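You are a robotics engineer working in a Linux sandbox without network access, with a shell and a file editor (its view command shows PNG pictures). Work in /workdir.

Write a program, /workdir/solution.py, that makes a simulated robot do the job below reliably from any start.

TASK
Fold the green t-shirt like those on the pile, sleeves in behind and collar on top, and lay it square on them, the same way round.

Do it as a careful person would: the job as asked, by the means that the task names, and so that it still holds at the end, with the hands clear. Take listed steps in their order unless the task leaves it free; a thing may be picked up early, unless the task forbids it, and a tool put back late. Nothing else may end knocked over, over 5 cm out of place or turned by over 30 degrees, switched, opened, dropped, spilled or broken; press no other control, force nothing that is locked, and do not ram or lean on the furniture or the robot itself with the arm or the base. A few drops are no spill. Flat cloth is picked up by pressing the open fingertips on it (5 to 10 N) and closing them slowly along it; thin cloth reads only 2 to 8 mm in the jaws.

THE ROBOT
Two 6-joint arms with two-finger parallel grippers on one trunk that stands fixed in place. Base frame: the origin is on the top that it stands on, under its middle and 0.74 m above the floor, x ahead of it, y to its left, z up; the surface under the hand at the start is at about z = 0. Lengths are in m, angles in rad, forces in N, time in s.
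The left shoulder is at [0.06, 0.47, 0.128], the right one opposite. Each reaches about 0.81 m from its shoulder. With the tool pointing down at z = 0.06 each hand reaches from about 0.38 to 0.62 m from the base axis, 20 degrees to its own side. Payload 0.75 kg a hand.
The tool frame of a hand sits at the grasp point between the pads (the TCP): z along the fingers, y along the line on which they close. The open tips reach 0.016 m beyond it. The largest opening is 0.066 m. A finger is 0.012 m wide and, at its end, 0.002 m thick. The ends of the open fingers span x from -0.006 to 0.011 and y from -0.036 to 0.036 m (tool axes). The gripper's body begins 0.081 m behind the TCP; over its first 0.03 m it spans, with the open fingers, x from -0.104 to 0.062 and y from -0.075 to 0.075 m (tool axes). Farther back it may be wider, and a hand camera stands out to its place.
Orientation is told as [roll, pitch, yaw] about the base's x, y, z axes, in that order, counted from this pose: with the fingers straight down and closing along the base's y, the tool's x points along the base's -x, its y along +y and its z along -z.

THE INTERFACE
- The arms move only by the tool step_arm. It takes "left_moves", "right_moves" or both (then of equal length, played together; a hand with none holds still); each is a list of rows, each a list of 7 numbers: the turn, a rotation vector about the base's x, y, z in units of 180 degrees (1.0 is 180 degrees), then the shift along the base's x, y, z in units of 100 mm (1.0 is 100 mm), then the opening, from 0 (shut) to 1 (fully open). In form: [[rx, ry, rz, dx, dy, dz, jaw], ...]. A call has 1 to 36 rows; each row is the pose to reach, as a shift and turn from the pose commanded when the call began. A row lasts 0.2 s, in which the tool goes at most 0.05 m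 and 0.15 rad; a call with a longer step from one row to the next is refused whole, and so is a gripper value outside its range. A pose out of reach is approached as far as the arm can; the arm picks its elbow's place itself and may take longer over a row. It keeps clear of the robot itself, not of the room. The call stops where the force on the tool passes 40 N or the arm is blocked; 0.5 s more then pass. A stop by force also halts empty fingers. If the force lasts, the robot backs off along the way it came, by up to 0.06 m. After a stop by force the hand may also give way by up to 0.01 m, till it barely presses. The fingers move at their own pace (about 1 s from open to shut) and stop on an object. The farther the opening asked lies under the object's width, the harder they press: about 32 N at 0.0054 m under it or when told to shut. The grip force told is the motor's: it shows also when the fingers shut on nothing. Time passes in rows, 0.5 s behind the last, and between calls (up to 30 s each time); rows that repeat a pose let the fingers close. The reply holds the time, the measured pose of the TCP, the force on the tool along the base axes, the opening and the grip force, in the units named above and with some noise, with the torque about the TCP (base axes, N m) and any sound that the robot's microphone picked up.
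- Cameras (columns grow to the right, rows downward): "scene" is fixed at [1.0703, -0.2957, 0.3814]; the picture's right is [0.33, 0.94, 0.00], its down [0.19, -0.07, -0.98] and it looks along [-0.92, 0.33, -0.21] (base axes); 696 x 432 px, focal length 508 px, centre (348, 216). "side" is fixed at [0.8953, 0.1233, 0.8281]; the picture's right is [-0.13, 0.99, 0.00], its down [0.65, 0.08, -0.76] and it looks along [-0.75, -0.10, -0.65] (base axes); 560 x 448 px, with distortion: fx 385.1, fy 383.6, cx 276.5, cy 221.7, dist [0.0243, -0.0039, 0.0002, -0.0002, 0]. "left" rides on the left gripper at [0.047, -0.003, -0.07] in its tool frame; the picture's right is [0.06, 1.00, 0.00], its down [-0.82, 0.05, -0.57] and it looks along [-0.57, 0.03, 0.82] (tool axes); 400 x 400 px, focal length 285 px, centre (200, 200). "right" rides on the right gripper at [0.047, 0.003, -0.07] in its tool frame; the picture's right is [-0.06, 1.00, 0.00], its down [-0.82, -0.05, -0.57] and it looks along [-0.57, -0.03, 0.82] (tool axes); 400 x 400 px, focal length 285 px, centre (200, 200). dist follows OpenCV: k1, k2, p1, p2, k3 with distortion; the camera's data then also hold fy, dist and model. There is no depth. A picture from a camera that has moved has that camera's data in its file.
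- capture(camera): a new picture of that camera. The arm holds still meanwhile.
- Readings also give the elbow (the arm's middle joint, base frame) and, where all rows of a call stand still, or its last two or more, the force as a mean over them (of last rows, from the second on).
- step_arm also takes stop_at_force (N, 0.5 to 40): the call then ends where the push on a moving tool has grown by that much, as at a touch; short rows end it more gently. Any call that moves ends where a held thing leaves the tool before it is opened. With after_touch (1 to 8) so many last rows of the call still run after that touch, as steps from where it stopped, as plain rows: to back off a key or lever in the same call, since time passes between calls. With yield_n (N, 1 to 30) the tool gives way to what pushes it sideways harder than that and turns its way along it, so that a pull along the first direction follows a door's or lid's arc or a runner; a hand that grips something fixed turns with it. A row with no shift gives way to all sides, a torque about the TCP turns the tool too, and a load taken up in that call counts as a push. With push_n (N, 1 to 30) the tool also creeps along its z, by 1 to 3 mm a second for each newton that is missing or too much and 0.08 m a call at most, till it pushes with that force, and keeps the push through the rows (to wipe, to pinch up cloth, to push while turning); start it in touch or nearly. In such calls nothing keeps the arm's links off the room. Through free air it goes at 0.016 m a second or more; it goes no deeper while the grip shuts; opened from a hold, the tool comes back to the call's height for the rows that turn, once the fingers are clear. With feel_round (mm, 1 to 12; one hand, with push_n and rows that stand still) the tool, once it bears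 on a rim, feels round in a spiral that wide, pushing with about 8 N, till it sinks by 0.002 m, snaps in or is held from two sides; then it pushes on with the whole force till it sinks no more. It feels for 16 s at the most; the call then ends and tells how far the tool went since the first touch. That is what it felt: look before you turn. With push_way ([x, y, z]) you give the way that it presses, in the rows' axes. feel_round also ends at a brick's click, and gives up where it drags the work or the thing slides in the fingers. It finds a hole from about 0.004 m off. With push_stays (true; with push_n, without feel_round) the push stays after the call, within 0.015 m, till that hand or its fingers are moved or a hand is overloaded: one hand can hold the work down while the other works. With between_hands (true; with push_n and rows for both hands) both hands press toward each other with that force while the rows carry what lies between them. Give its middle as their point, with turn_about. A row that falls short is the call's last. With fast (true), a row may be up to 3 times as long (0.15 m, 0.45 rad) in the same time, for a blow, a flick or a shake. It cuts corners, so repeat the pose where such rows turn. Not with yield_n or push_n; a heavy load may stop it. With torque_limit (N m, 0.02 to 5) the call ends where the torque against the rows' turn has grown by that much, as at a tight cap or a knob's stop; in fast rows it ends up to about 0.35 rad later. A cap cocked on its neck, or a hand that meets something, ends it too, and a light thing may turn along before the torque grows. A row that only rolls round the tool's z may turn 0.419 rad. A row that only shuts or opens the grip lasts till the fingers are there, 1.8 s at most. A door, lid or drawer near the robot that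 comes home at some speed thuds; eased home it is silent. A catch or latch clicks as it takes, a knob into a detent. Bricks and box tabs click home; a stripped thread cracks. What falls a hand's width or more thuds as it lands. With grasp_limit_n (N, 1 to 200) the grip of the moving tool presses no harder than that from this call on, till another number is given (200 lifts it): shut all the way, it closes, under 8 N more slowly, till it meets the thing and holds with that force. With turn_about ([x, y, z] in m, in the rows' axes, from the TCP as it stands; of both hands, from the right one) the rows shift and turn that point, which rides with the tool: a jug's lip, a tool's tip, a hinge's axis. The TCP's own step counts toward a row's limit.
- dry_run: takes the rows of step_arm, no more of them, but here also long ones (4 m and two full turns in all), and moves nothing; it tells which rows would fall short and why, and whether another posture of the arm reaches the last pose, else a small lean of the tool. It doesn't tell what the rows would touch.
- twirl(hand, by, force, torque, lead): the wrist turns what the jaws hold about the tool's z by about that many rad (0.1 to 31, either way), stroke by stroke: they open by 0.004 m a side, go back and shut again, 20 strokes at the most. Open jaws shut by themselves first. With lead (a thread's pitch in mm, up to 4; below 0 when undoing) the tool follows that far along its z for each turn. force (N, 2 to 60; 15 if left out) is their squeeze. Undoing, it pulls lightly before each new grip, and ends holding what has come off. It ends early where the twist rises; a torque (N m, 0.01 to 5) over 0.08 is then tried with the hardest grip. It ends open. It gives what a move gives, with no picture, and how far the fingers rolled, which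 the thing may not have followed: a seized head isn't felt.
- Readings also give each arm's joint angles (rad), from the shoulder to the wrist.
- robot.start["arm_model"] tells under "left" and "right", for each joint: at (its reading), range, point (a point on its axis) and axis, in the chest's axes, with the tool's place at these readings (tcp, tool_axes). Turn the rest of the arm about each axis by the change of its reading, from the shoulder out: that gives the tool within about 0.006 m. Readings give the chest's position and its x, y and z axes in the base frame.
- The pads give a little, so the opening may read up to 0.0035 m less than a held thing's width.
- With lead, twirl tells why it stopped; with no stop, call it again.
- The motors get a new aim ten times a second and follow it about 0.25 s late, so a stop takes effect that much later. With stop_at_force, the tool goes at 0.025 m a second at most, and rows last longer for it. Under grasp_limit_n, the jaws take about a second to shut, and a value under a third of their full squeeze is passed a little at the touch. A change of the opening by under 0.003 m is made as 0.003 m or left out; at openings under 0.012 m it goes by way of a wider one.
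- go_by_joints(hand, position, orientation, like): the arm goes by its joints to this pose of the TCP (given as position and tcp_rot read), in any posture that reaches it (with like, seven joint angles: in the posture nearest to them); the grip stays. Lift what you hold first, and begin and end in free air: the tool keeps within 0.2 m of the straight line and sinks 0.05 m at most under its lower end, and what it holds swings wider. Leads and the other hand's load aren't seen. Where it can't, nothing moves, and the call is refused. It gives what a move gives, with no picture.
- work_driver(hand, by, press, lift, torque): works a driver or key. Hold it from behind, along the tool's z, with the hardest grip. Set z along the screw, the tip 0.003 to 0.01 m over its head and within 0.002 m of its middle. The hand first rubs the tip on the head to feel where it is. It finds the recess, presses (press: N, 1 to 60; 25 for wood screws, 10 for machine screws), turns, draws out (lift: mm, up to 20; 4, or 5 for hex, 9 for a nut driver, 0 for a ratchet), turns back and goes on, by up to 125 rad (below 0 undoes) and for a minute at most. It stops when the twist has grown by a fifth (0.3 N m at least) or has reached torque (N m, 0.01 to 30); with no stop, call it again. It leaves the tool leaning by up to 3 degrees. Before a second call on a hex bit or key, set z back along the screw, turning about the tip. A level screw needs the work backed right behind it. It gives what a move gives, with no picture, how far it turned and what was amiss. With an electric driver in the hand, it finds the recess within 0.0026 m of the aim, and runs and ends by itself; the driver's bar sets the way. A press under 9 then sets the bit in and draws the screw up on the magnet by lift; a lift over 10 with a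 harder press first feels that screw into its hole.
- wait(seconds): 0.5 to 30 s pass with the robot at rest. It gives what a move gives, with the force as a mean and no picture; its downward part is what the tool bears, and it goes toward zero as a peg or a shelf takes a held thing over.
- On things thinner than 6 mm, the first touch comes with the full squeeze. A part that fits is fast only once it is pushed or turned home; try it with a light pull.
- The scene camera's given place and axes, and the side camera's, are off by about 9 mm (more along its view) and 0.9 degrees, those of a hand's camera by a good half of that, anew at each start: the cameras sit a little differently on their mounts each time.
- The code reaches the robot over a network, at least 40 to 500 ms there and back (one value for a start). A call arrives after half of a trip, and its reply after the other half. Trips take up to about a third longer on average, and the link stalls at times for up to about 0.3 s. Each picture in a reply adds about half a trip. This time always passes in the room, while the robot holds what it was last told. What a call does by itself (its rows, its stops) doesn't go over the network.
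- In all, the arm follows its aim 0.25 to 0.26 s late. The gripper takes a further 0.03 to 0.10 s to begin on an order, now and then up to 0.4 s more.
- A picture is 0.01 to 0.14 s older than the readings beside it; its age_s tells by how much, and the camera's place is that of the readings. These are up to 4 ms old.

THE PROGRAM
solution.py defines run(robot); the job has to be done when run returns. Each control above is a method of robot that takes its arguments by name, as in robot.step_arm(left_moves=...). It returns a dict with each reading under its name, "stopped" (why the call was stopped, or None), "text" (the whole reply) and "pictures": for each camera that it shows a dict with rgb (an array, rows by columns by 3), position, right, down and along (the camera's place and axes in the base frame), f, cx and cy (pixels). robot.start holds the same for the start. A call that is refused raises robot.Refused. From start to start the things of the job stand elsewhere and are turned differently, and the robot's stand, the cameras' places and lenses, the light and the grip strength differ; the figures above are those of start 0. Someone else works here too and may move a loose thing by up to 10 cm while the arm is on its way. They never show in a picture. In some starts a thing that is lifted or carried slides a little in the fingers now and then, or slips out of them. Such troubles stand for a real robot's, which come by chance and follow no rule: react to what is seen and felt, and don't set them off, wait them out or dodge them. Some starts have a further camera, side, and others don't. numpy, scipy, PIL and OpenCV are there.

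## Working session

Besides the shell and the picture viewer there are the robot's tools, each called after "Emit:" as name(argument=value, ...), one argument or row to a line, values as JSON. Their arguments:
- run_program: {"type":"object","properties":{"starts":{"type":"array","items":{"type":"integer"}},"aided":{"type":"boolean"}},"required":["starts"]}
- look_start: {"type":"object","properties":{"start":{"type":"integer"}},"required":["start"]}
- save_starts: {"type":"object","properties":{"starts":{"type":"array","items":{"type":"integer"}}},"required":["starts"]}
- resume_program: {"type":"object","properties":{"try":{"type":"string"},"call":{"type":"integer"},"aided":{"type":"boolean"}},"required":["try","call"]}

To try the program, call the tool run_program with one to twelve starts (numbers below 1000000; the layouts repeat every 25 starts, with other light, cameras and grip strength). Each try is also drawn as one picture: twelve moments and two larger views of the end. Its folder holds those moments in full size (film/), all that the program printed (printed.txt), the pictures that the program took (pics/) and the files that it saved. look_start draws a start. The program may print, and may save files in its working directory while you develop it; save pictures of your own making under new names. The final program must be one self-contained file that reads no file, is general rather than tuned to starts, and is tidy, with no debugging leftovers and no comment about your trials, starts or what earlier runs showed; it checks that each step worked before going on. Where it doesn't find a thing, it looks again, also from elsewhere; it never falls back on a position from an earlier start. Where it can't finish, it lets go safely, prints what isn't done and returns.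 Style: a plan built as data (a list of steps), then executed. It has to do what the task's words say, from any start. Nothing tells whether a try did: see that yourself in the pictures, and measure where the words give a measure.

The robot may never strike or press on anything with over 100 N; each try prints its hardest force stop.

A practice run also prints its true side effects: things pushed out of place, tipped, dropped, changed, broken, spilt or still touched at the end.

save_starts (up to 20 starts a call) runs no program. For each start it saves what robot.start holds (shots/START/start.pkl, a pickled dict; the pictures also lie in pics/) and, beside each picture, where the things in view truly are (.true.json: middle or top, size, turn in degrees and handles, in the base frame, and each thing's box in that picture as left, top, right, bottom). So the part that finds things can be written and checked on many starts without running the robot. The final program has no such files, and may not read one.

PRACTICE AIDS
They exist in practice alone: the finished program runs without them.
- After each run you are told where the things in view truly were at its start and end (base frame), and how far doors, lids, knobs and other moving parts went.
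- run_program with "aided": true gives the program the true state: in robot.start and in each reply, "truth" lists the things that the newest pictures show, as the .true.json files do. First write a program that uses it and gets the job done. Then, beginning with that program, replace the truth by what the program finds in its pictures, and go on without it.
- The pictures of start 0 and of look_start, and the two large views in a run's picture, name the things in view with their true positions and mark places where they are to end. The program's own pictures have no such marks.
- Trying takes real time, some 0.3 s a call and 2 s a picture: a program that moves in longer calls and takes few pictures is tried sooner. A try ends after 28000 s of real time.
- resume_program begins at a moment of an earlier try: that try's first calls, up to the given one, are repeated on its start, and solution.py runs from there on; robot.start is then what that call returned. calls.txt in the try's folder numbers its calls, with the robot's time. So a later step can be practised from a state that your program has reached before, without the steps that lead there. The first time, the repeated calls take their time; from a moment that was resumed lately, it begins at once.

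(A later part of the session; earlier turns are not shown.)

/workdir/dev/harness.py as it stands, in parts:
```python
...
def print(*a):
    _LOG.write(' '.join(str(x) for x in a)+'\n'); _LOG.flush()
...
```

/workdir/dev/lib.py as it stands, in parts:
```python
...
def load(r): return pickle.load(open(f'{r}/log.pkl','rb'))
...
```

```bash
cd /workdir; cat dev/harness.py dev/mk.sh dev/lib.py dev/e6.py dev/r4.py dev/e7.py dev/res.py dev/pics.py dev/surv2.py dev/t11.py; ls runs; ls runs/015_start1 runs/008_start1 | head -60
```

```text
import time as _time, pickle as _pickle, builtins as _b
np.set_printoptions(precision=3,suppress=True,linewidth=220)
_LOG=open('log.txt','w'); _W0=_time.time(); REC=[]
def print(*a):
    _LOG.write(' '.join(str(x) for x in a)+'\n'); _LOG.flush()
class Spy:
    def __init__(s,robot):
        s._r=robot; s.start=robot.start; s.Refused=robot.Refused; s.n=0; s.rig=None; s.truth=robot.start.get('truth')
    def __getattr__(s,name):
        def call(**k):
            res=getattr(s._r,name)(**k); s.n+=1
            if res.get('truth'): s.truth=res['truth']
            e={a:b for a,b in res.items() if a not in('text','pictures')}; e.update(call=name,n=s.n,args={a:b for a,b in k.items() if 'moves' not in a}); REC.append(e)
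            if name!='capture':
                hs=[h for h in HANDS if h+'_moves' in k]
                print(f"  #{s.n} [{_time.time()-_W0:.0f}s t={res.get('t')}] {name} rows={len(k[hs[0]+'_moves']) if hs else ''} {e['args']} stop={res.get('stopped')}",*[f"| {h[0]} {res[h+'_position']} F{res[h+'_force']} gap {res[h+'_finger_gap']}" for h in hs])
                extra=[l for l in res.get('text','').split('\n') if l and not l.startswith(('t:','left','right','chest'))]
                if extra: print('      TEXT',extra)
            return res
        return call
    def shirt(s):
        t=[x for x in (s.truth or []) if 'green' in x['name']]
        return t[0] if t else None
VIEWS=[]
_look=Rig.look
def _spy_look(self,hand):
    v=_look(self,hand); VIEWS.append(dict(n=self.robot.n,hand=hand,joints=v.joints,rgb=v.rgb,focal=v.focal,centre=v.centre,mount=v.mount,mount_axes=v.mount_axes,error=self.error[hand].copy(),truth=self.robot.truth)); return v
Rig.look=_spy_look
_play=Rig.play
def _spy_play(self,rows,loaded=False,**o):
    r=_play(self,rows,loaded,**o)
    if r: print('      ENDED',r,self.reading.get(r))
    REC[-1]['aim']={h:rows[h][-1] for h in rows}; REC[-1]['where']={h:self.where(h) for h in HANDS}
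    print('       off(mm)',*[f"{h[0]} {((self.where(h)-rows[h][-1])[:3]*1000).round(0)} aim {rows[h][-1]}" for h in rows])
    return r
Rig.play=_spy_play
def dump(**k): _pickle.dump(dict(rec=REC,views=VIEWS,**k),open('log.pkl','wb'))
#!/bin/bash
cd /workdir && cat src/[a-y]_*.py dev/harness.py "$@" > solution.py && python -c "import ast;ast.parse(open('solution.py').read())" && python -m pyflakes solution.py 2>/dev/null | grep -v "unused\|redefin" ; date
import pickle,glob,sys,json,re,os
for f in sorted(glob.glob('/workdir/src/[a-y]_*.py')): exec(open(f).read())
sys.path.insert(0,'/workdir/dev'); from mont import mont
np.set_printoptions(precision=3,suppress=True,linewidth=220)
def mkview(d,err=None):
    v=View.__new__(View); v.hand=d['hand']; v.joints=d['joints']; v.rgb=d['rgb']; v.focal=d['focal']; v.centre=d['centre']; v.mount=d['mount']; v.mount_axes=d['mount_axes']; v.truth=d['truth']; v.n=d['n']
    v.clear=np.full(v.rgb.shape[:2],255,np.uint8)
    for o in FINGER_OUTLINES: cv2.fillPoly(v.clear,[np.int32(np.array(o)*v.clear.shape[::-1])],0)
    return v.correct(d['error'] if err is None else err[v.hand])
def load(r): return pickle.load(open(f'{r}/log.pkl','rb'))
def runs(n): return sorted(glob.glob(f'/workdir/runs/{n:03d}_*'),key=lambda r:int(re.findall(r'start(\d+)',r)[0]))
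def stno(r): return int(re.findall(r'start(\d+)',r)[0])
PILES={0:(0.307,0.483,91),1:(0.307,0.483,91),2:(0.293,-0.383,-89),3:(0.307,0.483,91),4:(0.407,0.483,91),5:(0.407,0.483,91),6:(0.559,0.407,46),7:(0.343,-0.433,-89),9:(0.559,0.407,46),11:(0.407,0.483,91),13:(0.549,-0.417,-44),15:(0.549,-0.417,-44),22:(0.549,-0.417,-44),24:(0.559,0.407,46)}
def rect(x,y,a,w=0.189,l=0.229):
    return np.array([[-w,-l],[w,-l],[w,l],[-w,l]])/2@rot_z(math.radians(a))[:2,:2].T+[x,y]
def ortho(V,G=None,z=0.005,truth=True,flip=True):
    G=G or Grid((0.0,-0.42),(0.76,0.42),0.0015)
    acc=np.zeros(G.shape+(3,)); w=np.zeros(G.shape)
    for v in V:
        c,s=G.warp(v,z); d=cv2.distanceTransform(np.uint8(s),cv2.DIST_L2,3).clip(0,60)**4
        d=d*np.where(c.max(-1)<25,0.01,1)
        acc+=c*d[...,None]; w+=d
    im=(acc/np.maximum(w,1e-9)[...,None]).astype(np.uint8)[...,::-1].copy()
    t=[x for x in (V[-1].truth or []) if 'green' in x['name']]
    if t and truth:
        for k,p in enumerate(t[0]['own_corners']+[t[0]['neck']]):
            cv2.circle(im,np.int32(G.pixels(p[:2])),4,[(255,0,0),(255,128,0),(0,0,255),(255,0,255),(0,255,255)][k],-1)
    return im,G
def show(im): return cv2.rotate(im[::-1],cv2.ROTATE_90_COUNTERCLOCKWISE).copy()  # x up, y left
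FLIP=True
def run(robot):
    global FLIP
    spy=Spy(robot); rig=Rig(spy); err=None
    FLIP=int(robot.start['right_position'][0]*1e4)%3>0
    try:
        views=tour(rig)
        err,n=calibrate(views); print(n,err); rig.set_error(err)
        pile=[t for v in VIEWS for t in (v['truth'] or []) if 'folded' in t['name']]
        pc=pile[0]['centre'] if pile else (0,0); print('pile',pc)
        y0=0.03*np.sign(pc[1]) if pc[0]>0.5 else 0.0
        f=unfold(rig,spy,y0)
        if f: fold(rig,spy,f)
    finally: dump(error=err)
def corner(f,d): return f.outline[np.argmax(f.outline@d)]
def pilec(spy): return np.array([t['centre'][:2] for t in spy.truth if 'folded' in t['name']][0])
def run(robot):
    spy=Spy(robot); rig=Rig(spy); rig.set_error(ERR)
    try:
        f=Footprint([rig.look(h) for h in HANDS])
        up=np.array([1.0,0]); ac=left_of(up)
        sh={h:corner(f,up+1.5*SIDE[h]*ac) for h in HANDS}; he={h:corner(f,-up+SIDE[h]*ac) for h in HANDS}; print(sh,he)
        def T(h,xy,z,ly,roll=0.0,gap=0.0,lx=0.0):
            p=tool(h,at(xy,z),ac,lx*up-SIDE[h]*ly*ac,gap,0.0); p[YAW]-=SIDE[h]*roll; return p
        def go(L,pace): return rig.move({h:[p[h] for p in L] for h in HANDS},pace,loaded=True)
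        A={h:sh[h]-0.012*up-SIDE[h]*0.008*ac for h in HANDS}
        uf=0.532-0.215-0.005
        B={h:np.array([2*uf-A[h][0],A[h][1]]) for h in HANDS}
        print(pinch(rig,{h:T(h,A[h],0.004,0.25,gap=0.04) for h in HANDS}))
        r=(A['left'][0]+A['right'][0])/2-uf
        def way(*L): return [{h:T(h,A[h]+t*(B[h]-A[h]),0.02+k*0.85*r,ly,roll) for h in HANDS} for t,k,ly,roll in L]
        go(way((0.05,0.25,0.55,0.5),(0.15,0.55,0.8,1.2),(0.3,0.85,0.8,1.9),(0.5,1.0,0.8,2.3)),0.04); spy.capture(camera='scene')
        go(way((0.75,0.72,0.7,2.6),(0.93,0.3,0.55,2.8),(1.0,0.02,0.5,2.8)),0.03); spy.capture(camera='scene')
        let_go(rig,HANDS,0.025)
        rig.move({h:[changed(rig.aim[h],xy=rig.aim[h][:2]+SIDE[h]*0.035*ac,z=rig.aim[h][Z]+0.025)] for h in HANDS},0.02)
        f=survey(rig); tru(spy); spy.capture(camera='scene')
        U=f.outline@up; V=f.outline@ac; u1=np.percentile(U,92); u0=U.min(); near=np.abs(U-u1+0.025)<0.008; vs={'left':V[near].max(),'right':V[near].min()}
        ym=(vs['left']+vs['right'])/2; print('package',u0,u1,vs)
        park(rig,'right'); C=np.array([0.307,0.483]); G=np.array([u1+0.02+0.1145,ym])
        push_pile(rig,'left',C,-ac,0.0945,0.2); C=C-0.2*ac
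        push_pile(rig,'left',C,up,0.1145-0.012,G[0]-C[0]); C=find_pile([close_look(rig,'left',np.array([G[0]-0.02,C[1]]),0.04)]); print(C); C=C[:2]
        push_pile(rig,'left',C,-ac,0.0945,C[1]-G[1]); f=survey(rig); piles(spy); C=find_pile(f.views); print(C); C=C[:2]
        A={h:np.array([u1-0.018,vs[h]-SIDE[h]*0.012]) for h in HANDS}
        print(pinch(rig,{h:T(h,A[h],0.005,0.25,gap=0.045) for h in HANDS}))
        D=np.array([C[0]+(u1-u0)/2-u1,C[1]-ym])
        def way(*L): return [{h:T(h,A[h]+t*D,z,ly) for h in HANDS} for t,z,ly in L]
        go(way((0.0,0.06,0.5),(0.1,0.1,0.7),(0.45,0.13,0.8)),0.02); spy.capture(camera='scene')
        go(way((0.8,0.11,0.8)),0.02); spy.capture(camera='scene')
        go(way((1.0,0.06,0.7)),0.02); spy.capture(camera='scene')
        let_go(rig,HANDS,0.025)
        rig.move({h:[changed(rig.aim[h],xy=rig.aim[h][:2]+SIDE[h]*0.035*ac,z=rig.aim[h][Z]+0.025)] for h in HANDS},0.02)
        rise(rig,HANDS,0.17); park(rig,'right')
        close_look(rig,'left',C-0.05*up,0.05); tru(spy); piles(spy); spy.capture(camera='scene')
    finally: print(_time.ctime()); dump(error=ERR,skip=0)
import os,re
ST=int(re.findall(r'start(\d+)',os.getcwd())[0]) if '_start' in os.getcwd() else 0
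def slabs(spy):
    t=[t for t in spy.truth or [] if 'folded' in t['name']]
    print('   SLABS',[(x['centre'],[v for k,v in x.items() if 'turn' in k or 'yaw' in k]) for x in t])
def run(robot):
    global PUSH_HEIGHT,PUSH_LEANS
    spy=Spy(robot); rig=Rig(spy); err=None
    v=ST//25%3
    PUSH_HEIGHT=(0.006,0.009,0.006)[v]
    if v==2: PUSH_LEANS=(0.3,0.15,0.05,0.45,0.6,0.75,-0.05)
    try:
        views=tour(rig)
        err,n=calibrate(views); rig.set_error(err)
        for w in views: w.correct(err[w.hand])
        homep=find_pile(views); f=Footprint(views,0.02); s=np.sign(homep[1]); print('variant',v,'home',homep)
        obs=np.vstack([FIXTURES,f.outline[::8]])
        goal=np.array([0.5,0,math.pi]) if math.cos(homep[2])<0 else np.array([0.225,0,0.0])
        while (np.abs((obs-goal[:2])@axes_2d(goal[2]).T)<PILE_HALF+0.04).all(1).any(): goal[1]+=0.01*s
        p=homep; hand='left' if s>0 else 'right'
        for g,slack in ((goal,np.array([0.012,0.012,0.07])),(homep,np.array([0.015,0.015,0.12])))*2:
            for k in range(6):
                if (np.abs(np.r_[p[:2]-g[:2],wrap(p[2]-g[2])])<slack).all(): break
                (hand,poses,way),q=first_push(p,g,slack,obs); pf=push_for(p,q)
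                shove(rig,hand,poses,way)
                p2=find_pile([overlook(rig,hand,q[:2])])
                print('PUSH',hand,'face',round(pf[0],2),pf[1],'lean',round(poses[0][LEAN]@towards(p[2]+pf[0]),2),p,'->',q,'miss',None if p2 is None else np.r_[p2[:2]-q[:2],wrap(p2[2]-q[2])]); slabs(spy)
                p=q if p2 is None else p2
            print('ARRIVED',k)
    finally: dump(error=err)
# prints a header that gives a resumed program the calibration of an earlier try
import sys,pickle,numpy as np
d=pickle.load(open(f'/workdir/runs/{sys.argv[1]}/log.pkl','rb'))
open('/workdir/dev/err.py','w').write('ERR={'+','.join(f'{h!r}:np.array({np.round(e,5).tolist()})' for h,e in d['error'].items())+'}\n')
exec(open('/workdir/dev/lib.py').read())
r=sys.argv[1]; skip=int(sys.argv[2]); size=int(sys.argv[3]); crop=eval(sys.argv[4]) if len(sys.argv)>4 else None
fs=[f for f in sorted(glob.glob(f'/workdir/runs/{r}/pics/*.png')) if not os.path.basename(f).startswith('000')][skip:]
ims=[]
for f in fs:
    im=cv2.imread(f)
    if 'scene' in f and crop: im=im[crop[0]:crop[1],crop[2]:crop[3]]
    ims.append(im)
mont(ims,'/workdir/tmp/a.jpg',size,1600//size)
exec(open('/workdir/dev/lib.py').read())
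# ortho pictures of all two-camera surveys after the tour; args: run size first starts...
n=int(sys.argv[1]); size=int(sys.argv[2]); first=int(sys.argv[3]); only=[int(a) for a in sys.argv[4:]]
rows=[]
for r in runs(n):
    if only and stno(r) not in only: continue
    d=load(r); V=[mkview(v) for v in d['views'][d.get('skip',28):]]
    groups=[]
    for v in V:
        if groups and v.n-groups[-1][-1].n<=1: groups[-1].append(v)
        else: groups.append([v])
    groups=[g for g in groups if len(g)==2]
    for g in groups[first:]:
        im,G=ortho(g,Grid((0.04,-0.33),(0.70,0.33),0.0015)); im=show(im); cv2.putText(im,f'{stno(r)}:{g[0].n}',(5,30),0,1.1,(0,0,255),2); rows.append(im)
mont(rows,'/workdir/tmp/a.jpg',size,1620//size)
exec(open('/workdir/dev/lib.py').read())
import time
def ring(x0,x1,y0,y1): return np.array([(x,y) for x in np.linspace(x0,x1,12) for y in np.linspace(y0,y1,12)])
F2=np.vstack([FIXTURES,ring(0.135,0.36,-0.1,0.1)]); F1=np.vstack([FIXTURES,ring(0.365,0.59,-0.1,0.1)])
for name,home_,goal,obs in (('A1',(0.307,0.483,3.16),(0.5,0,3.14),F2),('A2',(0.407,0.483,3.16),(0.5,0,3.14),F2),('C',(0.559,0.407,2.37),(0.5,0,3.14),F2),('B1',(0.293,-0.383,0.02),(0.225,0,0),F1),('B2',(0.343,-0.433,0.02),(0.225,0,0),F1),('D',(0.549,-0.417,0.8),(0.225,0,0),F1)):
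  for a,b,slack,o in ((home_,goal,np.array([0.012,0.012,0.07]),obs),(goal,home_,np.array([0.015,0.015,0.12]),FIXTURES)):
    p=np.array(a); b=np.array(b); print(name,a,'->',b)
    for k in range(5):
        if (np.abs(np.r_[p[:2]-b[:2],wrap(p[2]-b[2])])<slack).all(): break
        t0=time.time()
        try: (hand,poses,way),q=first_push(p,b,slack,o)
        except Trouble as e: print('   FAIL',time.time()-t0); break
        pf=push_for(p,q); print('   ',hand,q,'face',round(pf[0],2),pf[1],'lean',round(poses[0][LEAN]@towards(p[2]+pf[0]),2),round(time.time()-t0,1)); p=q
003_start0
004_start0
004_start2
004_start5
004_start7
005_start0
005_start1
005_start11
005_start13
005_start15
005_start2
005_start22
005_start24
005_start4
005_start6
005_start7
005_start9
006_start0
006_start1
006_start11
006_start13
006_start2
006_start4
006_start7
006_start9
007_start0
007_start1
007_start11
007_start13
007_start15
007_start2
007_start22
007_start4
007_start5
007_start6
007_start7
007_start9
008_start0
008_start1
008_start11
008_start13
008_start15
008_start2
008_start22
008_start4
008_start5
008_start6
008_start7
008_start9
009_start1
010_start1
011_start1
012_start1
013_start1
014_start1
015_start1
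016_start0
016_start13
016_start2
016_start25
016_start27
016_start31
016_start38
016_start4
016_start50
016_start57
016_start6
016_start65
runs/008_start1:
calls.txt
film
film.png
log.pkl
log.txt
pics
printed.txt
solution.py

runs/015_start1:
calls.txt
film
film.png
log.pkl
log.txt
pics
printed.txt
solution.py
```

View /workdir/start0/pics/000_side.png

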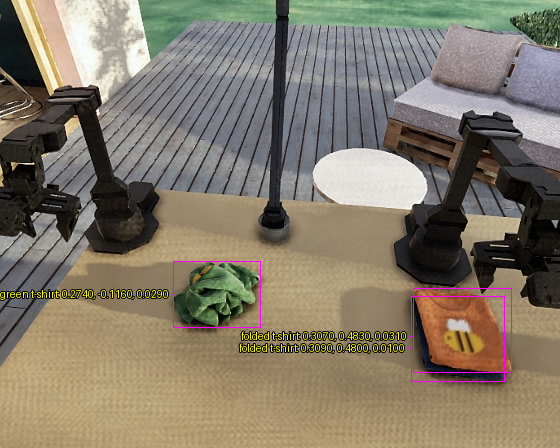

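View /workdir/start0/pics/000_scene.png

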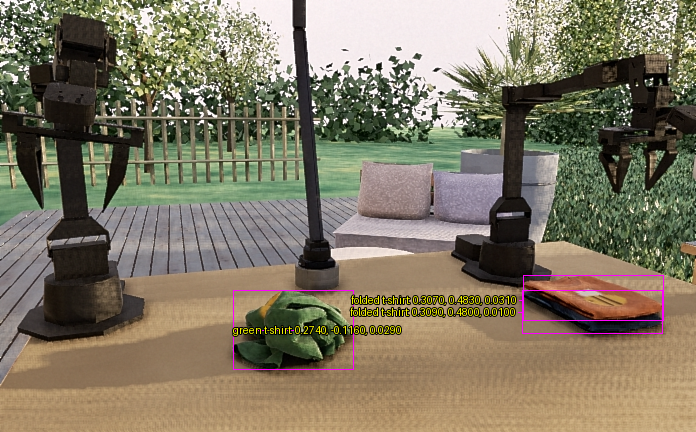

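```bash
cd /workdir; for s in 0 4 25 50 6; do echo "=== $s"; grep -B9 -A1 "^PUSH" runs/016_start$s/log.txt | grep -E "stop=force|stop=[a-zA-Z]* [a-z]|PUSH|SLABS|ENDED" | cut -c1-260 | head -30; done
```

```text
=== 0
PUSH left face 1.57 [ 0.04  -0.095] lean 0.15 [0.308 0.484 3.155] -> [0.494 0.062 3.161] miss [-0.038  0.011  0.063]
   SLABS [([0.455, 0.071, 0.031], [94.0]), ([0.448, 0.073, 0.01], [94.0])]
PUSH left face 3.14 [ 0.115 -0.01 ] lean 0.15 [ 0.456  0.073 -3.059] -> [ 0.492  0.084 -3.182] miss [ 0.004 -0.011 -0.037]
   SLABS [([0.496, 0.072, 0.031], [84.0]), ([0.487, 0.082, 0.01], [86.0])]
PUSH left face 1.57 [ 0.056 -0.095] lean 0.15 [0.497 0.073 3.064] -> [0.498 0.056 3.121] miss [0.005 0.006 0.021]
   SLABS [([0.502, 0.06, 0.031], [89.0]), ([0.491, 0.066, 0.01], [90.0])]
=== 4
PUSH left face 1.57 [ 0.019 -0.095] lean 0.15 [0.417 0.476 3.14 ] -> [0.498 0.071 3.144] miss [-0.014  0.011  0.052]
   SLABS [([0.479, 0.089, 0.031], [94.0]), ([0.476, 0.091, 0.01], [94.0])]
PUSH left face 1.57 [ 0.023 -0.095] lean 0.15 [ 0.484  0.083 -3.086] -> [ 0.492  0.064 -3.104] miss [0.    0.004 0.049]
   SLABS [([0.487, 0.074, 0.031], [94.0]), ([0.484, 0.076, 0.01], [95.0])]
PUSH left face 3.14 [ 0.115 -0.009] lean 0.15 [ 0.492  0.069 -3.055] -> [ 0.508  0.074 -3.101] miss [-0.003 -0.005 -0.037]
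   SLABS [([0.501, 0.075, 0.031], [94.0]), ([0.49, 0.076, 0.01], [94.0])]
      ENDED stopped in row 7 (right hand): the force on the tool passed its limit at 40 N (the readings are from after the stop); the commanded pose is now the measured one None
      ENDED right hand out of reach, approached as far as the arm can row 9 (row 9: the arm is stretched; short by 0.004 m and 0.035 rad)
PUSH right face 4.71 [-0.035  0.095] lean 0.75 [ 0.505  0.069 -3.138] -> [ 0.456  0.193 -3.177] miss None
   SLABS [([0.5, 0.08, 0.031], [93.0]), ([0.489, 0.081, 0.01], [94.0])]
      ENDED stopped in row 6 (left hand): the force on the tool passed its limit at 40 N (the readings are from after the stop); the commanded pose is now the measured one None
PUSH left face 4.71 [-0.017  0.095] lean -0.05 [ 0.456  0.193 -3.177] -> [ 0.414  0.474 -3.136] miss None
   SLABS []
PUSH left face 1.57 [ 0.019 -0.095] lean 0.15 [ 0.414  0.474 -3.136] -> [ 0.498  0.071 -3.135] miss [-0.001  0.005  0.063]
   SLABS [([0.491, 0.083, 0.031], [94.0]), ([0.479, 0.087, 0.01], [93.0])]
      ENDED stopped in row 6 (right hand): the force on the tool passed its limit at 40 N (the readings are from after the stop); the commanded pose is now the measured one None
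      ENDED right hand out of reach, approached as far as the arm can row 12 (row 12: the arm is stretched; short by 0.021 m and 0.209 rad)
PUSH right face 4.71 [-0.022  0.095] lean 0.75 [ 0.497  0.077 -3.073] -> [ 0.452  0.198 -3.168] miss [ 0.043 -0.121  0.119]
   SLABS [([0.491, 0.083, 0.031], [94.0]), ([0.479, 0.087, 0.01], [93.0])]
      ENDED stopped in row 9 (right hand): the force on the tool passed its limit at 40 N (the readings are from after the stop); the commanded pose is now the measured one None
      ENDED right hand out of reach, approached as far as the arm can row 12 (row 12: the arm is stretched; short by 0.016 m and 0.175 rad)
PUSH right face 4.71 [-0.018  0.095] lean 0.75 [ 0.495  0.077 -3.049] -> [ 0.451  0.199 -3.164] miss [ 0.037 -0.092 -0.017]
   SLABS [([0.488, 0.116, 0.031], [88.0]), ([0.479, 0.126, 0.01], [88.0])]
      ENDED stopped in row 4 (right hand): the force on the tool passed its limit at 40 N (the readings are from after the stop); the commanded pose is now the measured one None
PUSH right face 4.71 [-0.024  0.095] lean 0.75 [0.488 0.107 3.102] -> [0.466 0.198 3.07 ] miss [ 0.017 -0.091 -0.048]
   SLABS [([0.488, 0.116, 0.031], [88.0]), ([0.479, 0.126, 0.01], [88.0])]
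      ENDED stopped in row 8 (right hand): the force on the tool passed its limit at 40 N (the readings are from after the stop); the commanded pose is now the measured one None
PUSH right face 4.71 [-0.031  0.095] lean 0.75 [0.483 0.107 3.023] -> [0.463 0.198 3.002] miss [ 0.024 -0.047 -0.131]
   SLABS [([0.49, 0.16, 0.031], [79.0]), ([0.483, 0.176, 0.01], [78.0])]
      ENDED stopped in row 8 (right hand): the force on the tool passed its limit at 40 N (the readings are from after the stop); the commanded pose is now the measured one None
=== 25
PUSH left face 1.57 [ 0.039 -0.095] lean 0.15 [ 0.308  0.487 -3.086] -> [ 0.5    0.081 -3.115] miss [-0.028  0.004  0.054]
   SLABS [([0.466, 0.08, 0.031], [92.0]), ([0.457, 0.083, 0.01], [93.0])]
PUSH right face 4.71 [0.035 0.095] lean 0.3 [ 0.472  0.086 -3.062] -> [ 0.482  0.125 -3.068] miss [ 0.003 -0.015 -0.093]
   SLABS [([0.479, 0.117, 0.031], [90.0]), ([0.469, 0.116, 0.01], [91.0])]
PUSH left face 1.57 [ 0.049 -0.095] lean 0.15 [0.485 0.11  3.122] -> [0.498 0.079 3.146] miss [-0.002  0.006  0.028]
   SLABS [([0.491, 0.079, 0.031], [91.0]), ([0.479, 0.085, 0.01], [91.0])]
=== 50
PUSH left face 1.57 [ 0.04  -0.095] lean 0.3 [0.307 0.484 3.17 ] -> [0.497 0.061 3.157] miss [-0.037  0.007 -0.014]
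   SLABS [([0.459, 0.067, 0.031], [88.0]), ([0.456, 0.071, 0.01], [88.0])]
PUSH left face 3.14 [ 0.115 -0.011] lean 0.3 [0.46  0.068 3.143] -> [0.502 0.064 3.146] miss [-0.014  0.002 -0.005]
   SLABS [([0.487, 0.065, 0.031], [88.0]), ([0.481, 0.07, 0.01], [87.0])]
      ENDED stopped in row 8 (right hand): the force on the tool passed its limit at 40 N (the readings are from after the stop); the commanded pose is now the measured one None
PUSH right face 4.71 [-0.039  0.095] lean 0.75 [0.488 0.066 3.14 ] -> [0.434 0.199 3.156] miss None
   SLABS [([0.484, 0.109, 0.031], [90.0]), ([0.478, 0.114, 0.01], [89.0])]
      ENDED stopped in row 5 (left hand): the force on the tool passed its limit at 40 N (the readings are from after the stop); the commanded pose is now the measured one None
PUSH left face 4.71 [-0.04   0.095] lean -0.05 [0.434 0.199 3.156] -> [0.308 0.486 3.189] miss None
   SLABS []
      ENDED stopped in row 26 (left hand): the force on the tool passed its limit at 40 N (the readings are from after the stop); the commanded pose is now the measured one None
PUSH left face 1.57 [ 0.038 -0.095] lean 0.3 [0.308 0.486 3.189] -> [0.498 0.061 3.148] miss [-0.025  0.065  0.146]
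   SLABS [([0.473, 0.125, 0.031], [96.0]), ([0.463, 0.133, 0.01], [94.0])]
PUSH left face 1.57 [-0.002 -0.095] lean 0.3 [ 0.473  0.126 -2.989] -> [ 0.498  0.061 -3.139] miss [ 0.002  0.001 -0.005]
   SLABS [([0.5, 0.061, 0.031], [89.0]), ([0.493, 0.074, 0.01], [87.0])]
=== 6
PUSH left face 1.57 [ 0.051 -0.095] lean 0.05 [0.553 0.411 2.355] -> [0.498 0.001 3.144] miss [0.013 0.006 0.15 ]
   SLABS [([0.506, 0.002, 0.031], [96.0]), ([0.509, 0.007, 0.01], [92.0])]
PUSH right face 4.71 [0.002 0.095] lean 0.3 [ 0.511  0.007 -2.989] -> [ 0.502  0.046 -3.018] miss [ 0.002 -0.031 -0.086]
   SLABS [([0.499, 0.022, 0.031], [95.0]), ([0.503, 0.021, 0.01], [91.0])]
PUSH left face 1.57 [-0.05  -0.095] lean 0.3 [0.504 0.015 3.178] -> [0.501 0.002 3.152] miss [ 0.002  0.009 -0.01 ]
   SLABS [([0.498, 0.008, 0.031], [92.0]), ([0.502, 0.011, 0.01], [90.0])]
      ENDED stopped in row 4 (right hand): the force on the tool passed its limit at 40 N (the readings are from after the stop); the commanded pose is now the measured one None
PUSH right face 4.71 [0.013 0.095] lean 0.75 [ 0.503  0.011 -3.141] -> [ 0.521  0.204 -3.358] miss None
   SLABS [([0.498, 0.008, 0.031], [92.0]), ([0.502, 0.011, 0.01], [90.0])]
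      ENDED stopped in row 7 (left hand): the force on the tool passed its limit at 40 N (the readings are from after the stop); the commanded pose is now the measured one None
PUSH left face 4.71 [0.005 0.095] lean -0.05 [ 0.521  0.204 -3.358] -> [ 0.554  0.409 -3.908] miss None
   SLABS []
PUSH left face 1.57 [ 0.049 -0.095] lean 0.05 [ 0.554  0.409 -3.908] -> [ 0.498  0.001 -3.139] miss [-0.006 -0.009  0.164]
   SLABS [([0.488, -0.012, 0.031], [98.0]), ([0.495, 0.002, 0.01], [92.0])]
PUSH left face 1.57 [-0.059 -0.095] lean 0.45 [ 0.492 -0.008 -2.975] -> [ 0.488 -0.052 -3.106] miss [ 0.004  0.011 -0.005]
   SLABS [([0.487, -0.045, 0.031], [90.0]), ([0.495, -0.032, 0.01], [84.0])]
PUSH right face 4.71 [0.026 0.095] lean 0.15 [ 0.491 -0.041  3.172] -> [ 0.498 -0.001  3.146] miss [ 0.002 -0.016 -0.078]
   SLABS [([0.494, -0.012, 0.031], [85.0]), ([0.495, -0.013, 0.01], [84.0])]
PUSH right face 4.71 [-0.041  0.095] lean 0.15 [ 0.499 -0.017  3.068] -> [ 0.5   -0.001  3.121] miss [ 0.003 -0.007  0.006]
   SLABS [([0.494, -0.003, 0.031], [87.0]), ([0.495, -0.005, 0.01], [85.0])]
      ENDED stopped in row 10 (right hand): the force on the tool passed its limit at 40 N (the readings are from after the stop); the commanded pose is now the measured one None
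PUSH right face 4.71 [-0.02   0.095] lean 0.45 [ 0.503 -0.007  3.127] -> [0.463 0.158 2.968] miss None
   SLABS [([0.496, 0.071, 0.031], [81.0]), ([0.496, 0.073, 0.01], [79.0])]
      ENDED stopped in row 8 (left hand): the force on the tool passed its limit at 40 N (the readings are from after the stop); the commanded pose is now the measured one None
PUSH left face 4.71 [0.018 0.095] lean 0.05 [0.463 0.158 2.968] -> [0.554 0.409 2.376] miss None
   SLABS []
```

```bash
cd /workdir; grep -B12 -m2 "PUSH right face 4.71" runs/016_start4/log.txt | cut -c1-330; echo; grep -B14 "lean 0.45 \[ 0.503" runs/016_start6/log.txt | cut -c1-330; for s in 2 27 57 13 38 65 31; do echo "=== $s"; grep -E "ENDED|PUSH|ARRIVED" runs/016_start$s/log.txt | cut -c1-200 | head -24; done
```

```text
       off(mm) r [-3. -1.  1.] aim [ 0.541 -0.077  0.018 -0.002  0.75   1.574  0.066]
  #66 [137s t=118.1] step_arm rows=10 {} stop=stopped in row 7 (right hand): the force on the tool passed its limit at 40 N (the readings are from after the stop); the commanded pose is now the measured one | r [0.5455, -0.0207, 0.0219] F[7.5, 6.4, 3.2] gap 0.066
      TEXT ['stops so far: 1, the hardest at 40 N', 'stopped in row 7 (right hand): the force on the tool passed its limit at 40 N (the readings are from after the stop); the commanded pose is now the measured one']
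      ENDED stopped in row 7 (right hand): the force on the tool passed its limit at 40 N (the readings are from after the stop); the commanded pose is now the measured one None
       off(mm) r [  56. -108.    1.] aim [0.487 0.081 0.018 0.027 0.75  1.535 0.066]
  #67 [142s t=119.9] step_arm rows=5 {} stop=None | r [0.5492, -0.0579, 0.1633] F[-0.6, -0.6, -1.6] gap 0.066
      TEXT ['stops so far: 1, the hardest at 40 N']
       off(mm) r [  6.  -3. -11.] aim [ 0.542 -0.062  0.17   0.043  0.757  1.519  0.066]
  #68 [144s t=122.7] step_arm rows=10 {'fast': True} stop=None | r [0.398, 0.0963, 0.409] F[-1.4, -2.8, -1.3] gap 0.066
      TEXT ['stops so far: 1, the hardest at 40 N']
      ENDED right hand out of reach, approached as far as the arm can row 9 (row 9: the arm is stretched; short by 0.004 m and 0.035 rad)
       off(mm) r [ 5. -1.  6.] aim [0.399 0.091 0.397 0.73  0.866 3.938 0.066]
PUSH right face 4.71 [-0.035  0.095] lean 0.75 [ 0.505  0.069 -3.138] -> [ 0.456  0.193 -3.177] miss None
--
       off(mm) r [-1. -1.  2.] aim [ 0.529 -0.068  0.018 -0.052  0.748  1.64   0.066]
  #86 [187s t=165.3] step_arm rows=10 {} stop=stopped in row 6 (right hand): the force on the tool passed its limit at 40 N (the readings are from after the stop); the commanded pose is now the measured one | r [0.5352, -0.0205, 0.0217] F[1.4, 2.2, 0.2] gap 0.066
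      TEXT ['stops so far: 3, the hardest at 40 N', 'stopped in row 6 (right hand): the force on the tool passed its limit at 40 N (the readings are from after the stop); the commanded pose is now the measured one']
      ENDED stopped in row 6 (right hand): the force on the tool passed its limit at 40 N (the readings are from after the stop); the commanded pose is now the measured one None
       off(mm) r [  62. -113.    1.] aim [0.471 0.086 0.018 0.02  0.75  1.545 0.066]
  #87 [192s t=167.1] step_arm rows=5 {} stop=None | r [0.5417, -0.0579, 0.1623] F[0.4, 1.0, -1.6] gap 0.066
      TEXT ['stops so far: 3, the hardest at 40 N']
       off(mm) r [  8.  -3. -11.] aim [ 0.532 -0.062  0.17  -0.001  0.741  1.573  0.066]
  #88 [195s t=170.3] step_arm rows=13 {'fast': True} stop=None | r [0.3999, 0.0943, 0.3958] F[-1.2, -1.3, -0.8] gap 0.066
      TEXT ['stops so far: 3, the hardest at 40 N']
      ENDED right hand out of reach, approached as far as the arm can row 12 (row 12: the arm is stretched; short by 0.021 m and 0.209 rad)
       off(mm) r [ 13. -10.  -8.] aim [ 0.391  0.098  0.398  0.477  1.021 -1.966  0.066]
PUSH right face 4.71 [-0.022  0.095] lean 0.75 [ 0.497  0.077 -3.073] -> [ 0.452  0.198 -3.168] miss [ 0.043 -0.121  0.119]

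       off(mm) r [-3. -3. 13.] aim [ 0.521 -0.15   0.05   0.007  0.45   1.556  0.066]
  #105 [153s t=185.4] step_arm rows=3 {} stop=None | r [0.5241, -0.1433, 0.0326] F[1.1, 0.9, 0.6] gap 0.0661
      TEXT ['stops so far: 2, the hardest at 40 N']
       off(mm) r [-2. -1.  8.] aim [ 0.521 -0.15   0.02   0.007  0.45   1.556  0.066]
  #106 [155s t=187.9] step_arm rows=12 {} stop=stopped in row 10 (right hand): the force on the tool passed its limit at 40 N (the readings are from after the stop); the commanded pose is now the measured one | r [0.5034, -0.0333, 0.0286] F[4.9, 2.0, 4.8] gap 0.0658
      TEXT ['stops so far: 3, the hardest at 40 N', 'stopped in row 10 (right hand): the force on the tool passed its limit at 40 N (the readings are from after the stop); the commanded pose is now the measured one']
      ENDED stopped in row 10 (right hand): the force on the tool passed its limit at 40 N (the readings are from after the stop); the commanded pose is now the measured one None
       off(mm) r [ 37. -90.   4.] aim [0.464 0.048 0.02  0.078 0.443 1.397 0.066]
  #107 [156s t=189.4] step_arm rows=5 {} stop=None | r [0.4992, -0.0691, 0.163] F[-0.2, -1.2, -2.1] gap 0.0661
      TEXT ['stops so far: 3, the hardest at 40 N']
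       off(mm) r [  4.  -3. -12.] aim [ 0.495 -0.076  0.17   0.068  0.433  1.415  0.066]
  #108 [158s t=192.2] step_arm rows=11 {'fast': True} stop=None | r [0.401, 0.0677, 0.4058] F[-1.3, -3.0, -1.1] gap 0.0661
      TEXT ['stops so far: 3, the hardest at 40 N']
       off(mm) r [3. 3. 7.] aim [0.402 0.057 0.397 0.73  0.855 3.945 0.066]
PUSH right face 4.71 [-0.02   0.095] lean 0.45 [ 0.503 -0.007  3.127] -> [0.463 0.158 2.968] miss None
=== 2
PUSH right face 1.57 [ 0.012 -0.095] lean 0.15 [ 0.286 -0.382  0.027] -> [0.226 0.002 0.011] miss [ 0.    -0.005 -0.014]
ARRIVED 1
PUSH left face 4.71 [-0.019  0.095] lean 0.15 [ 0.226 -0.003 -0.003] -> [ 0.243 -0.09   0.005] miss [-0.012  0.005 -0.059]
PUSH right face 4.71 [-0.022  0.095] lean 0.15 [ 0.231 -0.085 -0.053] -> [ 0.283 -0.38   0.032] miss [-0.015  0.003 -0.057]
=== 27
PUSH right face 1.57 [ 0.015 -0.095] lean 0.15 [ 0.287 -0.382 -0.002] -> [0.226 0.002 0.011] miss [ 0.018 -0.007  0.027]
PUSH right face 3.14 [ 0.115 -0.009] lean -0.05 [ 0.243 -0.005  0.037] -> [ 0.226 -0.005  0.026] miss [-0.011  0.002 -0.007]
ARRIVED 2
PUSH left face 4.71 [-0.02   0.095] lean 0.15 [ 0.215 -0.003  0.019] -> [ 0.237 -0.091  0.003] miss [-0.007  0.008 -0.055]
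PUSH right face 4.71 [-0.022  0.095] lean 0.15 [ 0.23  -0.083 -0.052] -> [ 0.284 -0.38   0.003] miss [-0.021  0.013 -0.082]
      ENDED right hand out of reach, approached as far as the arm can row 1 (row 1: the arm would meet the robot's body; short by 0.006 m and 0.0 rad)
      ENDED right hand out of reach, approached as far as the arm can row 1 (row 1: the arm would meet the robot's body; short by 0.012 m and 0.0 rad)
      ENDED right hand out of reach, approached as far as the arm can row 1 (row 1: the arm would meet the robot's body; short by 0.033 m and 0.017 rad)
PUSH right face 0.0 [-0.115  0.037] lean 0.15 [ 0.263 -0.367 -0.079] -> [ 0.346 -0.402 -0.072] miss [-0.083  0.035  0.003]
      ENDED right hand out of reach, approached as far as the arm can row 1 (row 1: the arm would meet the robot's body; short by 0.011 m and 0.0 rad)
      ENDED right hand out of reach, approached as far as the arm can row 1 (row 1: the arm would meet the robot's body; short by 0.01 m and 0.0 rad)
      ENDED right hand out of reach, approached as far as the arm can row 1 (row 1: the arm would meet the robot's body; short by 0.035 m and 0.017 rad)
PUSH right face 0.0 [-0.115  0.039] lean 0.15 [ 0.263 -0.367 -0.069] -> [ 0.346 -0.402 -0.065] miss [-0.082  0.036 -0.015]
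      ENDED right hand out of reach, approached as far as the arm can row 15 (row 15: the arm would meet the robot's body; short by 0.01 m and 0.0 rad)
      ENDED right hand out of reach, approached as far as the arm can row 1 (row 1: the arm would meet the robot's body; short by 0.014 m and 0.0 rad)
      ENDED right hand out of reach, approached as far as the arm can row 1 (row 1: the arm would meet the robot's body; short by 0.019 m and 0.0 rad)
      ENDED right hand out of reach, approached as far as the arm can row 1 (row 1: the arm would meet the robot's body; short by 0.025 m and 0.0 rad)
PUSH right face 0.0 [-0.115  0.025] lean 0.15 [ 0.264 -0.366 -0.08 ] -> [ 0.335 -0.392 -0.03 ] miss [-0.071  0.025 -0.031]
      ENDED right hand out of reach, approached as far as the arm can row 15 (row 15: the arm would meet the robot's body; short by 0.009 m and 0.0 rad)
      ENDED right hand out of reach, approached as far as the arm can row 1 (row 1: the arm would meet the robot's body; short by 0.011 m and 0.0 rad)
      ENDED right hand out of reach, approached as far as the arm can row 1 (row 1: the arm would meet the robot's body; short by 0.017 m and 0.0 rad)
      ENDED right hand out of reach, approached as far as the arm can row 1 (row 1: the arm would meet the robot's body; short by 0.026 m and 0.0 rad)
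PUSH right face 0.0 [-0.115  0.033] lean 0.15 [ 0.265 -0.366 -0.061] -> [ 0.332 -0.395 -0.005] miss [-0.067  0.029 -0.078]
ARRIVED 5
=== 57
PUSH right face 1.57 [ 0.025 -0.095] lean 0.3 [ 0.335 -0.435  0.019] -> [ 0.226 -0.048  0.011] miss [ 0.033 -0.006  0.01 ]
PUSH right face 3.14 [ 0.115 -0.006] lean 0.15 [ 0.259 -0.054  0.02 ] -> [ 0.226 -0.053  0.017] miss [ 0.006  0.006 -0.018]
ARRIVED 2
PUSH right face 4.71 [-0.024  0.095] lean -0.05 [ 0.232 -0.047 -0.001] -> [ 0.332 -0.433  0.023] miss [-0.014  0.    -0.008]
PUSH right face 4.71 [-0.039  0.095] lean 0.3 [ 0.318 -0.433  0.015] -> [ 0.33  -0.471  0.051] miss [-0.01   0.    -0.027]
PUSH right face 1.57 [-0.033 -0.095] lean 0.3 [ 0.32  -0.471  0.024] -> [ 0.332 -0.437  0.026] miss [-0.005  0.001  0.034]
ARRIVED 3
PUSH right face 1.57 [ 0.019 -0.095] lean 0.3 [ 0.327 -0.436  0.06 ] -> [ 0.226 -0.048  0.011] miss [ 0.019 -0.006  0.021]
PUSH right face 3.14 [ 0.115 -0.01 ] lean 0.3 [ 0.244 -0.054  0.032] -> [ 0.222 -0.055  0.015] miss [-0.002  0.002 -0.025]
ARRIVED 2
PUSH right face 4.71 [-0.028  0.095] lean -0.05 [ 0.22  -0.052 -0.011] -> [ 0.332 -0.433  0.023] miss [-0.019 -0.001 -0.02 ]
PUSH right face 4.71 [-0.051  0.095] lean 0.3 [ 0.313 -0.434  0.003] -> [ 0.328 -0.471  0.049] miss [-0.014  0.     0.079]
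PUSH right face 1.57 [-0.059 -0.095] lean 0.3 [ 0.314 -0.471  0.128] -> [ 0.324 -0.43   0.048] miss [-0.007 -0.001 -0.065]
PUSH right face 4.71 [-0.05   0.095] lean 0.3 [ 0.317 -0.432 -0.017] -> [ 0.33  -0.471  0.046] miss [-0.01   0.004  0.029]
PUSH right face 1.57 [-0.058 -0.095] lean 0.3 [ 0.32  -0.467  0.075] -> [ 0.332 -0.433  0.029] miss [-0.013 -0.001 -0.083]
PUSH right face 1.57 [ 0.015 -0.095] lean 0.3 [ 0.319 -0.434 -0.054] -> [ 0.323 -0.394  0.014] miss [-0.006  0.     0.024]
ARRIVED 5
=== 13
PUSH right face 1.57 [-0.013 -0.095] lean -0.05 [ 0.542 -0.423  0.782] -> [ 0.346 -0.135  0.293] miss [0.007 0.007 0.021]
PUSH right face 3.14 [ 0.115 -0.005] lean -0.05 [ 0.353 -0.128  0.314] -> [ 0.226 -0.178  0.011] miss [-0.012  0.013 -0.018]
PUSH right face 0.0 [-0.115  0.011] lean 0.15 [ 0.214 -0.165 -0.007] -> [ 0.271 -0.174  0.032] miss [-0.009  0.009  0.004]
PUSH right face 3.14 [0.115 0.011] lean 0.15 [ 0.262 -0.165  0.036] -> [ 0.226 -0.175 -0.016] miss [-0.002  0.01  -0.029]
PUSH right face 0.0 [-0.115  0.009] lean 0.15 [ 0.224 -0.165 -0.046] -> [ 0.264 -0.178  0.046] miss [-0.006  0.007  0.026]
PUSH right face 3.14 [ 0.115 -0.004] lean 0.15 [ 0.258 -0.171  0.072] -> [ 0.226 -0.178  0.011] miss [-0.003  0.005  0.005]
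ARRIVED 5
PUSH right face 0.0 [-0.115  0.   ] lean 0.15 [ 0.223 -0.173  0.016] -> [ 0.358 -0.177  0.135] miss [-0.011  0.003  0.02 ]
PUSH right face 4.71 [-0.045  0.095] lean 0.15 [ 0.347 -0.173  0.155] -> [ 0.539 -0.422  0.786] miss [-0.01  -0.003  0.01 ]
ARRIVED 2
PUSH right face 1.57 [-0.016 -0.095] lean 0.05 [ 0.529 -0.425  0.796] -> [ 0.34  -0.135  0.299] miss [0.001 0.002 0.052]
PUSH right face 3.14 [ 0.115 -0.011] lean -0.05 [ 0.341 -0.133  0.351] -> [ 0.226 -0.182  0.012] miss [-0.013  0.008  0.007]
PUSH right face 0.0 [-0.115  0.027] lean 0.15 [ 0.213 -0.174  0.019] -> [ 0.223 -0.176  0.021] miss [-0.008  0.002  0.029]
ARRIVED 3
PUSH right face 0.0 [-0.115  0.004] lean 0.15 [ 0.215 -0.174  0.05 ] -> [ 0.354 -0.178  0.162] miss [-0.013  0.004  0.022]
PUSH right face 4.71 [-0.044  0.095] lean 0.15 [ 0.341 -0.174  0.184] -> [ 0.539 -0.422  0.786] miss [-0.012 -0.003 -0.013]
ARRIVED 2
=== 38
PUSH right face 1.57 [-0.013 -0.095] lean -0.05 [ 0.542 -0.423  0.783] -> [ 0.345 -0.135  0.293] miss [0.008 0.008 0.007]
PUSH right face 3.14 [ 0.115 -0.003] lean -0.05 [ 0.354 -0.127  0.3  ] -> [ 0.226 -0.178  0.011] miss [-0.014  0.012 -0.032]
PUSH right face 0.0 [-0.115  0.013] lean 0.15 [ 0.212 -0.167 -0.021] -> [ 0.229 -0.172  0.007] miss [-0.008  0.003  0.014]
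ARRIVED 3
PUSH right face 0.0 [-0.115  0.001] lean 0.15 [ 0.221 -0.169  0.022] -> [ 0.357 -0.173  0.14 ] miss [-0.009 -0.004 -0.006]
PUSH right face 4.71 [-0.048  0.095] lean 0.15 [ 0.347 -0.177  0.134] -> [ 0.539 -0.421  0.787] miss [-0.016 -0.01  -0.044]
PUSH right face 0.0 [-0.115 -0.01 ] lean 0.15 [ 0.523 -0.432  0.744] -> [ 0.539 -0.421  0.787] miss [-0.006 -0.005 -0.052]
ARRIVED 3
PUSH right face 1.57 [-0.01  -0.095] lean 0.05 [ 0.534 -0.426  0.736] -> [ 0.342 -0.135  0.275] miss [0.012 0.005 0.015]
PUSH right face 3.14 [ 0.115 -0.004] lean -0.05 [ 0.354 -0.13   0.29 ] -> [ 0.226 -0.178  0.011] miss [-0.011  0.011 -0.029]
PUSH right face 0.0 [-0.115  0.012] lean 0.15 [ 0.214 -0.167 -0.018] -> [ 0.229 -0.172  0.007] miss [-0.008  0.004 -0.002]
ARRIVED 3
PUSH right face 0.0 [-0.115 -0.001] lean 0.15 [ 0.221 -0.168  0.005] -> [ 0.357 -0.172  0.126] miss [-0.009 -0.006 -0.014]
PUSH right face 4.71 [-0.05   0.095] lean 0.15 [ 0.348 -0.179  0.113] -> [ 0.539 -0.421  0.787] miss [-0.017 -0.01  -0.038]
PUSH right face 0.0 [-0.115  0.003] lean 0.15 [ 0.522 -0.431  0.75 ] -> [ 0.539 -0.421  0.787] miss [-0.006 -0.004 -0.018]
ARRIVED 3
=== 65
PUSH right face 1.57 [-0.03  -0.095] lean 0.05 [ 0.538 -0.415  0.8  ] -> [ 0.415 -0.206  0.162] miss [0.007 0.007 0.04 ]
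PUSH right face 4.71 [0.036 0.095] lean 0.15 [ 0.422 -0.199  0.202] -> [ 0.418 -0.263  0.133] miss [0.003 0.012 0.022]
PUSH right face 1.57 [ 0.026 -0.095] lean 0.3 [ 0.421 -0.251  0.155] -> [ 0.392 -0.185  0.16 ] miss [ 0.002 -0.01   0.059]
PUSH right face 3.14 [ 0.115 -0.011] lean -0.05 [ 0.393 -0.195  0.219] -> [ 0.226 -0.222  0.012] miss [-0.015 -0.005  0.007]
PUSH right face 0.0 [-0.115 -0.029] lean 0.3 [ 0.211 -0.227  0.019] -> [ 0.226 -0.222  0.012] miss [-0.012 -0.005  0.032]
ARRIVED 5
      ENDED stopped in row 17 (right hand): the force on the tool passed its limit at 40 N (the readings are from after the stop); the commanded pose is now the measured one None
PUSH right face 0.0 [-0.115  0.01 ] lean 0.3 [ 0.214 -0.227  0.044] -> [ 0.409 -0.243  0.479] miss [-0.054  0.023  0.   ]
PUSH right face 4.71 [-0.026  0.095] lean 0.3 [ 0.356 -0.22   0.479] -> [ 0.535 -0.413  0.805] miss [-0.014 -0.002 -0.02 ]
PUSH right face 0.0 [-0.115  0.036] lean 0.3 [ 0.521 -0.415  0.786] -> [ 0.535 -0.409  0.795] miss [-0.013 -0.005 -0.001]
ARRIVED 3
PUSH right face 1.57 [-0.032 -0.095] lean 0.15 [ 0.523 -0.414  0.794] -> [ 0.407 -0.206  0.16 ] miss [0.004 0.001 0.041]
PUSH right face 3.14 [ 0.115 -0.011] lean -0.05 [ 0.411 -0.205  0.201] -> [ 0.226 -0.228  0.021] miss [-0.012 -0.002 -0.024]
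ARRIVED 2
PUSH right face 0.0 [-0.115 -0.035] lean 0.3 [ 0.214 -0.23  -0.003] -> [ 0.363 -0.205  0.49 ] miss [-0.022  0.007 -0.081]
      ENDED stopped in row 5 (right hand): the force on the tool passed its limit at 40 N (the readings are from after the stop); the commanded pose is now the measured one None
PUSH right face 0.0 [-0.115  0.007] lean 0.3 [ 0.342 -0.198  0.409] -> [ 0.398 -0.18   0.439] miss [-0.027 -0.001  0.048]
      ENDED stopped in row 6 (right hand): the force on the tool passed its limit at 40 N (the readings are from after the stop); the commanded pose is now the measured one None
PUSH right face 0.0 [-0.115  0.013] lean 0.3 [ 0.371 -0.182  0.488] -> [ 0.416 -0.166  0.505] miss [-0.029 -0.005  0.032]
PUSH right face 4.71 [0.029 0.095] lean 0.3 [ 0.387 -0.171  0.537] -> [ 0.404 -0.252  0.578] miss [0.003 0.023 0.041]
PUSH right face 4.71 [-0.001  0.095] lean 0.3 [ 0.407 -0.229  0.619] -> [ 0.535 -0.413  0.805] miss [-0.006  0.005  0.012]
ARRIVED 5
=== 31
PUSH left face 1.57 [ 0.047 -0.095] lean 0.15 [0.553 0.406 2.41 ] -> [0.498 0.001 3.144] miss [0.011 0.003 0.025]
ARRIVED 1
      ENDED stopped in row 8 (right hand): the force on the tool passed its limit at 40 N (the readings are from after the stop); the commanded pose is now the measured one None
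PUSH right face 4.71 [-0.016  0.095] lean 0.6 [0.508 0.004 3.17 ] -> [0.467 0.162 3.014] miss None
      ENDED stopped in row 21 (left hand): the force on the tool passed its limit at 40 N (the readings are from after the stop); the commanded pose is now the measured one None
PUSH left face 4.71 [0.023 0.095] lean -0.05 [0.467 0.162 3.014] -> [0.554 0.403 2.431] miss None
ARRIVED 2
PUSH left face 1.57 [ 0.044 -0.095] lean 0.15 [0.554 0.403 2.431] -> [0.498 0.001 3.144] miss [0.019 0.001 0.121]
PUSH right face 4.71 [-0.011  0.095] lean 0.3 [ 0.517  0.003 -3.018] -> [ 0.505  0.042 -3.038] miss [ 0.007 -0.017  0.003]
PUSH left face 1.57 [-0.058 -0.095] lean 0.3 [0.512 0.026 3.248] -> [ 0.506 -0.006  3.166] miss [0.001 0.008 0.003]
ARRIVED 3
      ENDED stopped in row 9 (right hand): the force on the tool passed its limit at 40 N (the readings are from after the stop); the commanded pose is now the measured one None
PUSH right face 4.71 [-0.016  0.095] lean 0.45 [0.507 0.002 3.169] -> [0.466 0.161 3.013] miss None
      ENDED stopped in row 13 (left hand): the force on the tool passed its limit at 40 N (the readings are from after the stop); the commanded pose is now the measured one None
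PUSH left face 4.71 [0.023 0.095] lean -0.05 [0.466 0.161 3.013] -> [0.554 0.403 2.431] miss None
ARRIVED 2
```

```bash
cd /workdir; python dev/surv2.py 8 200 0 0 1 2 4 5 6; cp tmp/a.jpg tmp/b.jpg; tail -5 runs/015_start1/log.txt | cut -c1-300; grep TRUTH runs/015_start1/log.txt; python - <<E
import pickle
d=pickle.load(open('runs/015_start1/log.pkl','rb'))
print(d['views'][-1]['truth'])
E
```

```text
      TEXT ['stops so far: 1, the hardest at 40 N']
       off(mm) l [ 1. -1.  8.] aim [ 0.415  0.01   0.326  0.453 -0.408 -3.875  0.066]
   TRUTH [[0.408, -0.025, 0.05], [0.413, 0.073, 0.051], [0.507, 0.051, 0.047], [0.458, -0.087, 0.054]] [0.366, 0.027, 0.045] 0.3 0.094
   PILE [([0.464, 0.008, 0.031], None), ([0.457, 0.021, 0.01], None)]
Thu Dec 24 16:27:50 2026
   TRUTH [[0.169, -0.033, 0.012], [0.163, 0.068, 0.008], [0.256, 0.042, 0.005], [0.203, -0.08, 0.019]] [0.105, 0.034, 0.002] 0.29 0.047
   TRUTH [[0.408, -0.025, 0.05], [0.413, 0.073, 0.051], [0.507, 0.051, 0.047], [0.458, -0.087, 0.054]] [0.366, 0.027, 0.045] 0.3 0.094
[{'name': 'green t-shirt', 'centre': [0.469, 0.004, 0.055], 'corners': [[0.551, 0.11, 0.064], [0.374, 0.095, 0.083], [0.39, -0.113, 0.056], [0.563, -0.09, 0.046]], 'top_z': 0.094, 'own_corners': [[0.408, -0.025, 0.05], [0.413, 0.073, 0.051], [0.507, 0.051, 0.047], [0.458, -0.087, 0.054]], 'lies_open': 0.3, 'neck': [0.366, 0.027, 0.045]}, {'name': 'folded t-shirt', 'centre': [0.464, 0.008, 0.031], 'size': [0.189, 0.229, 0.021], 'yaw': 95.0, 'tilt': 0, 'foot_top_z': [0.021, 0.042]}, {'name': 'folded t-shirt', 'centre': [0.457, 0.021, 0.01], 'size': [0.189, 0.229, 0.021], 'yaw': 93.0, 'tilt': 0, 'foot_top_z': [-0.002, 0.022]}]
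```

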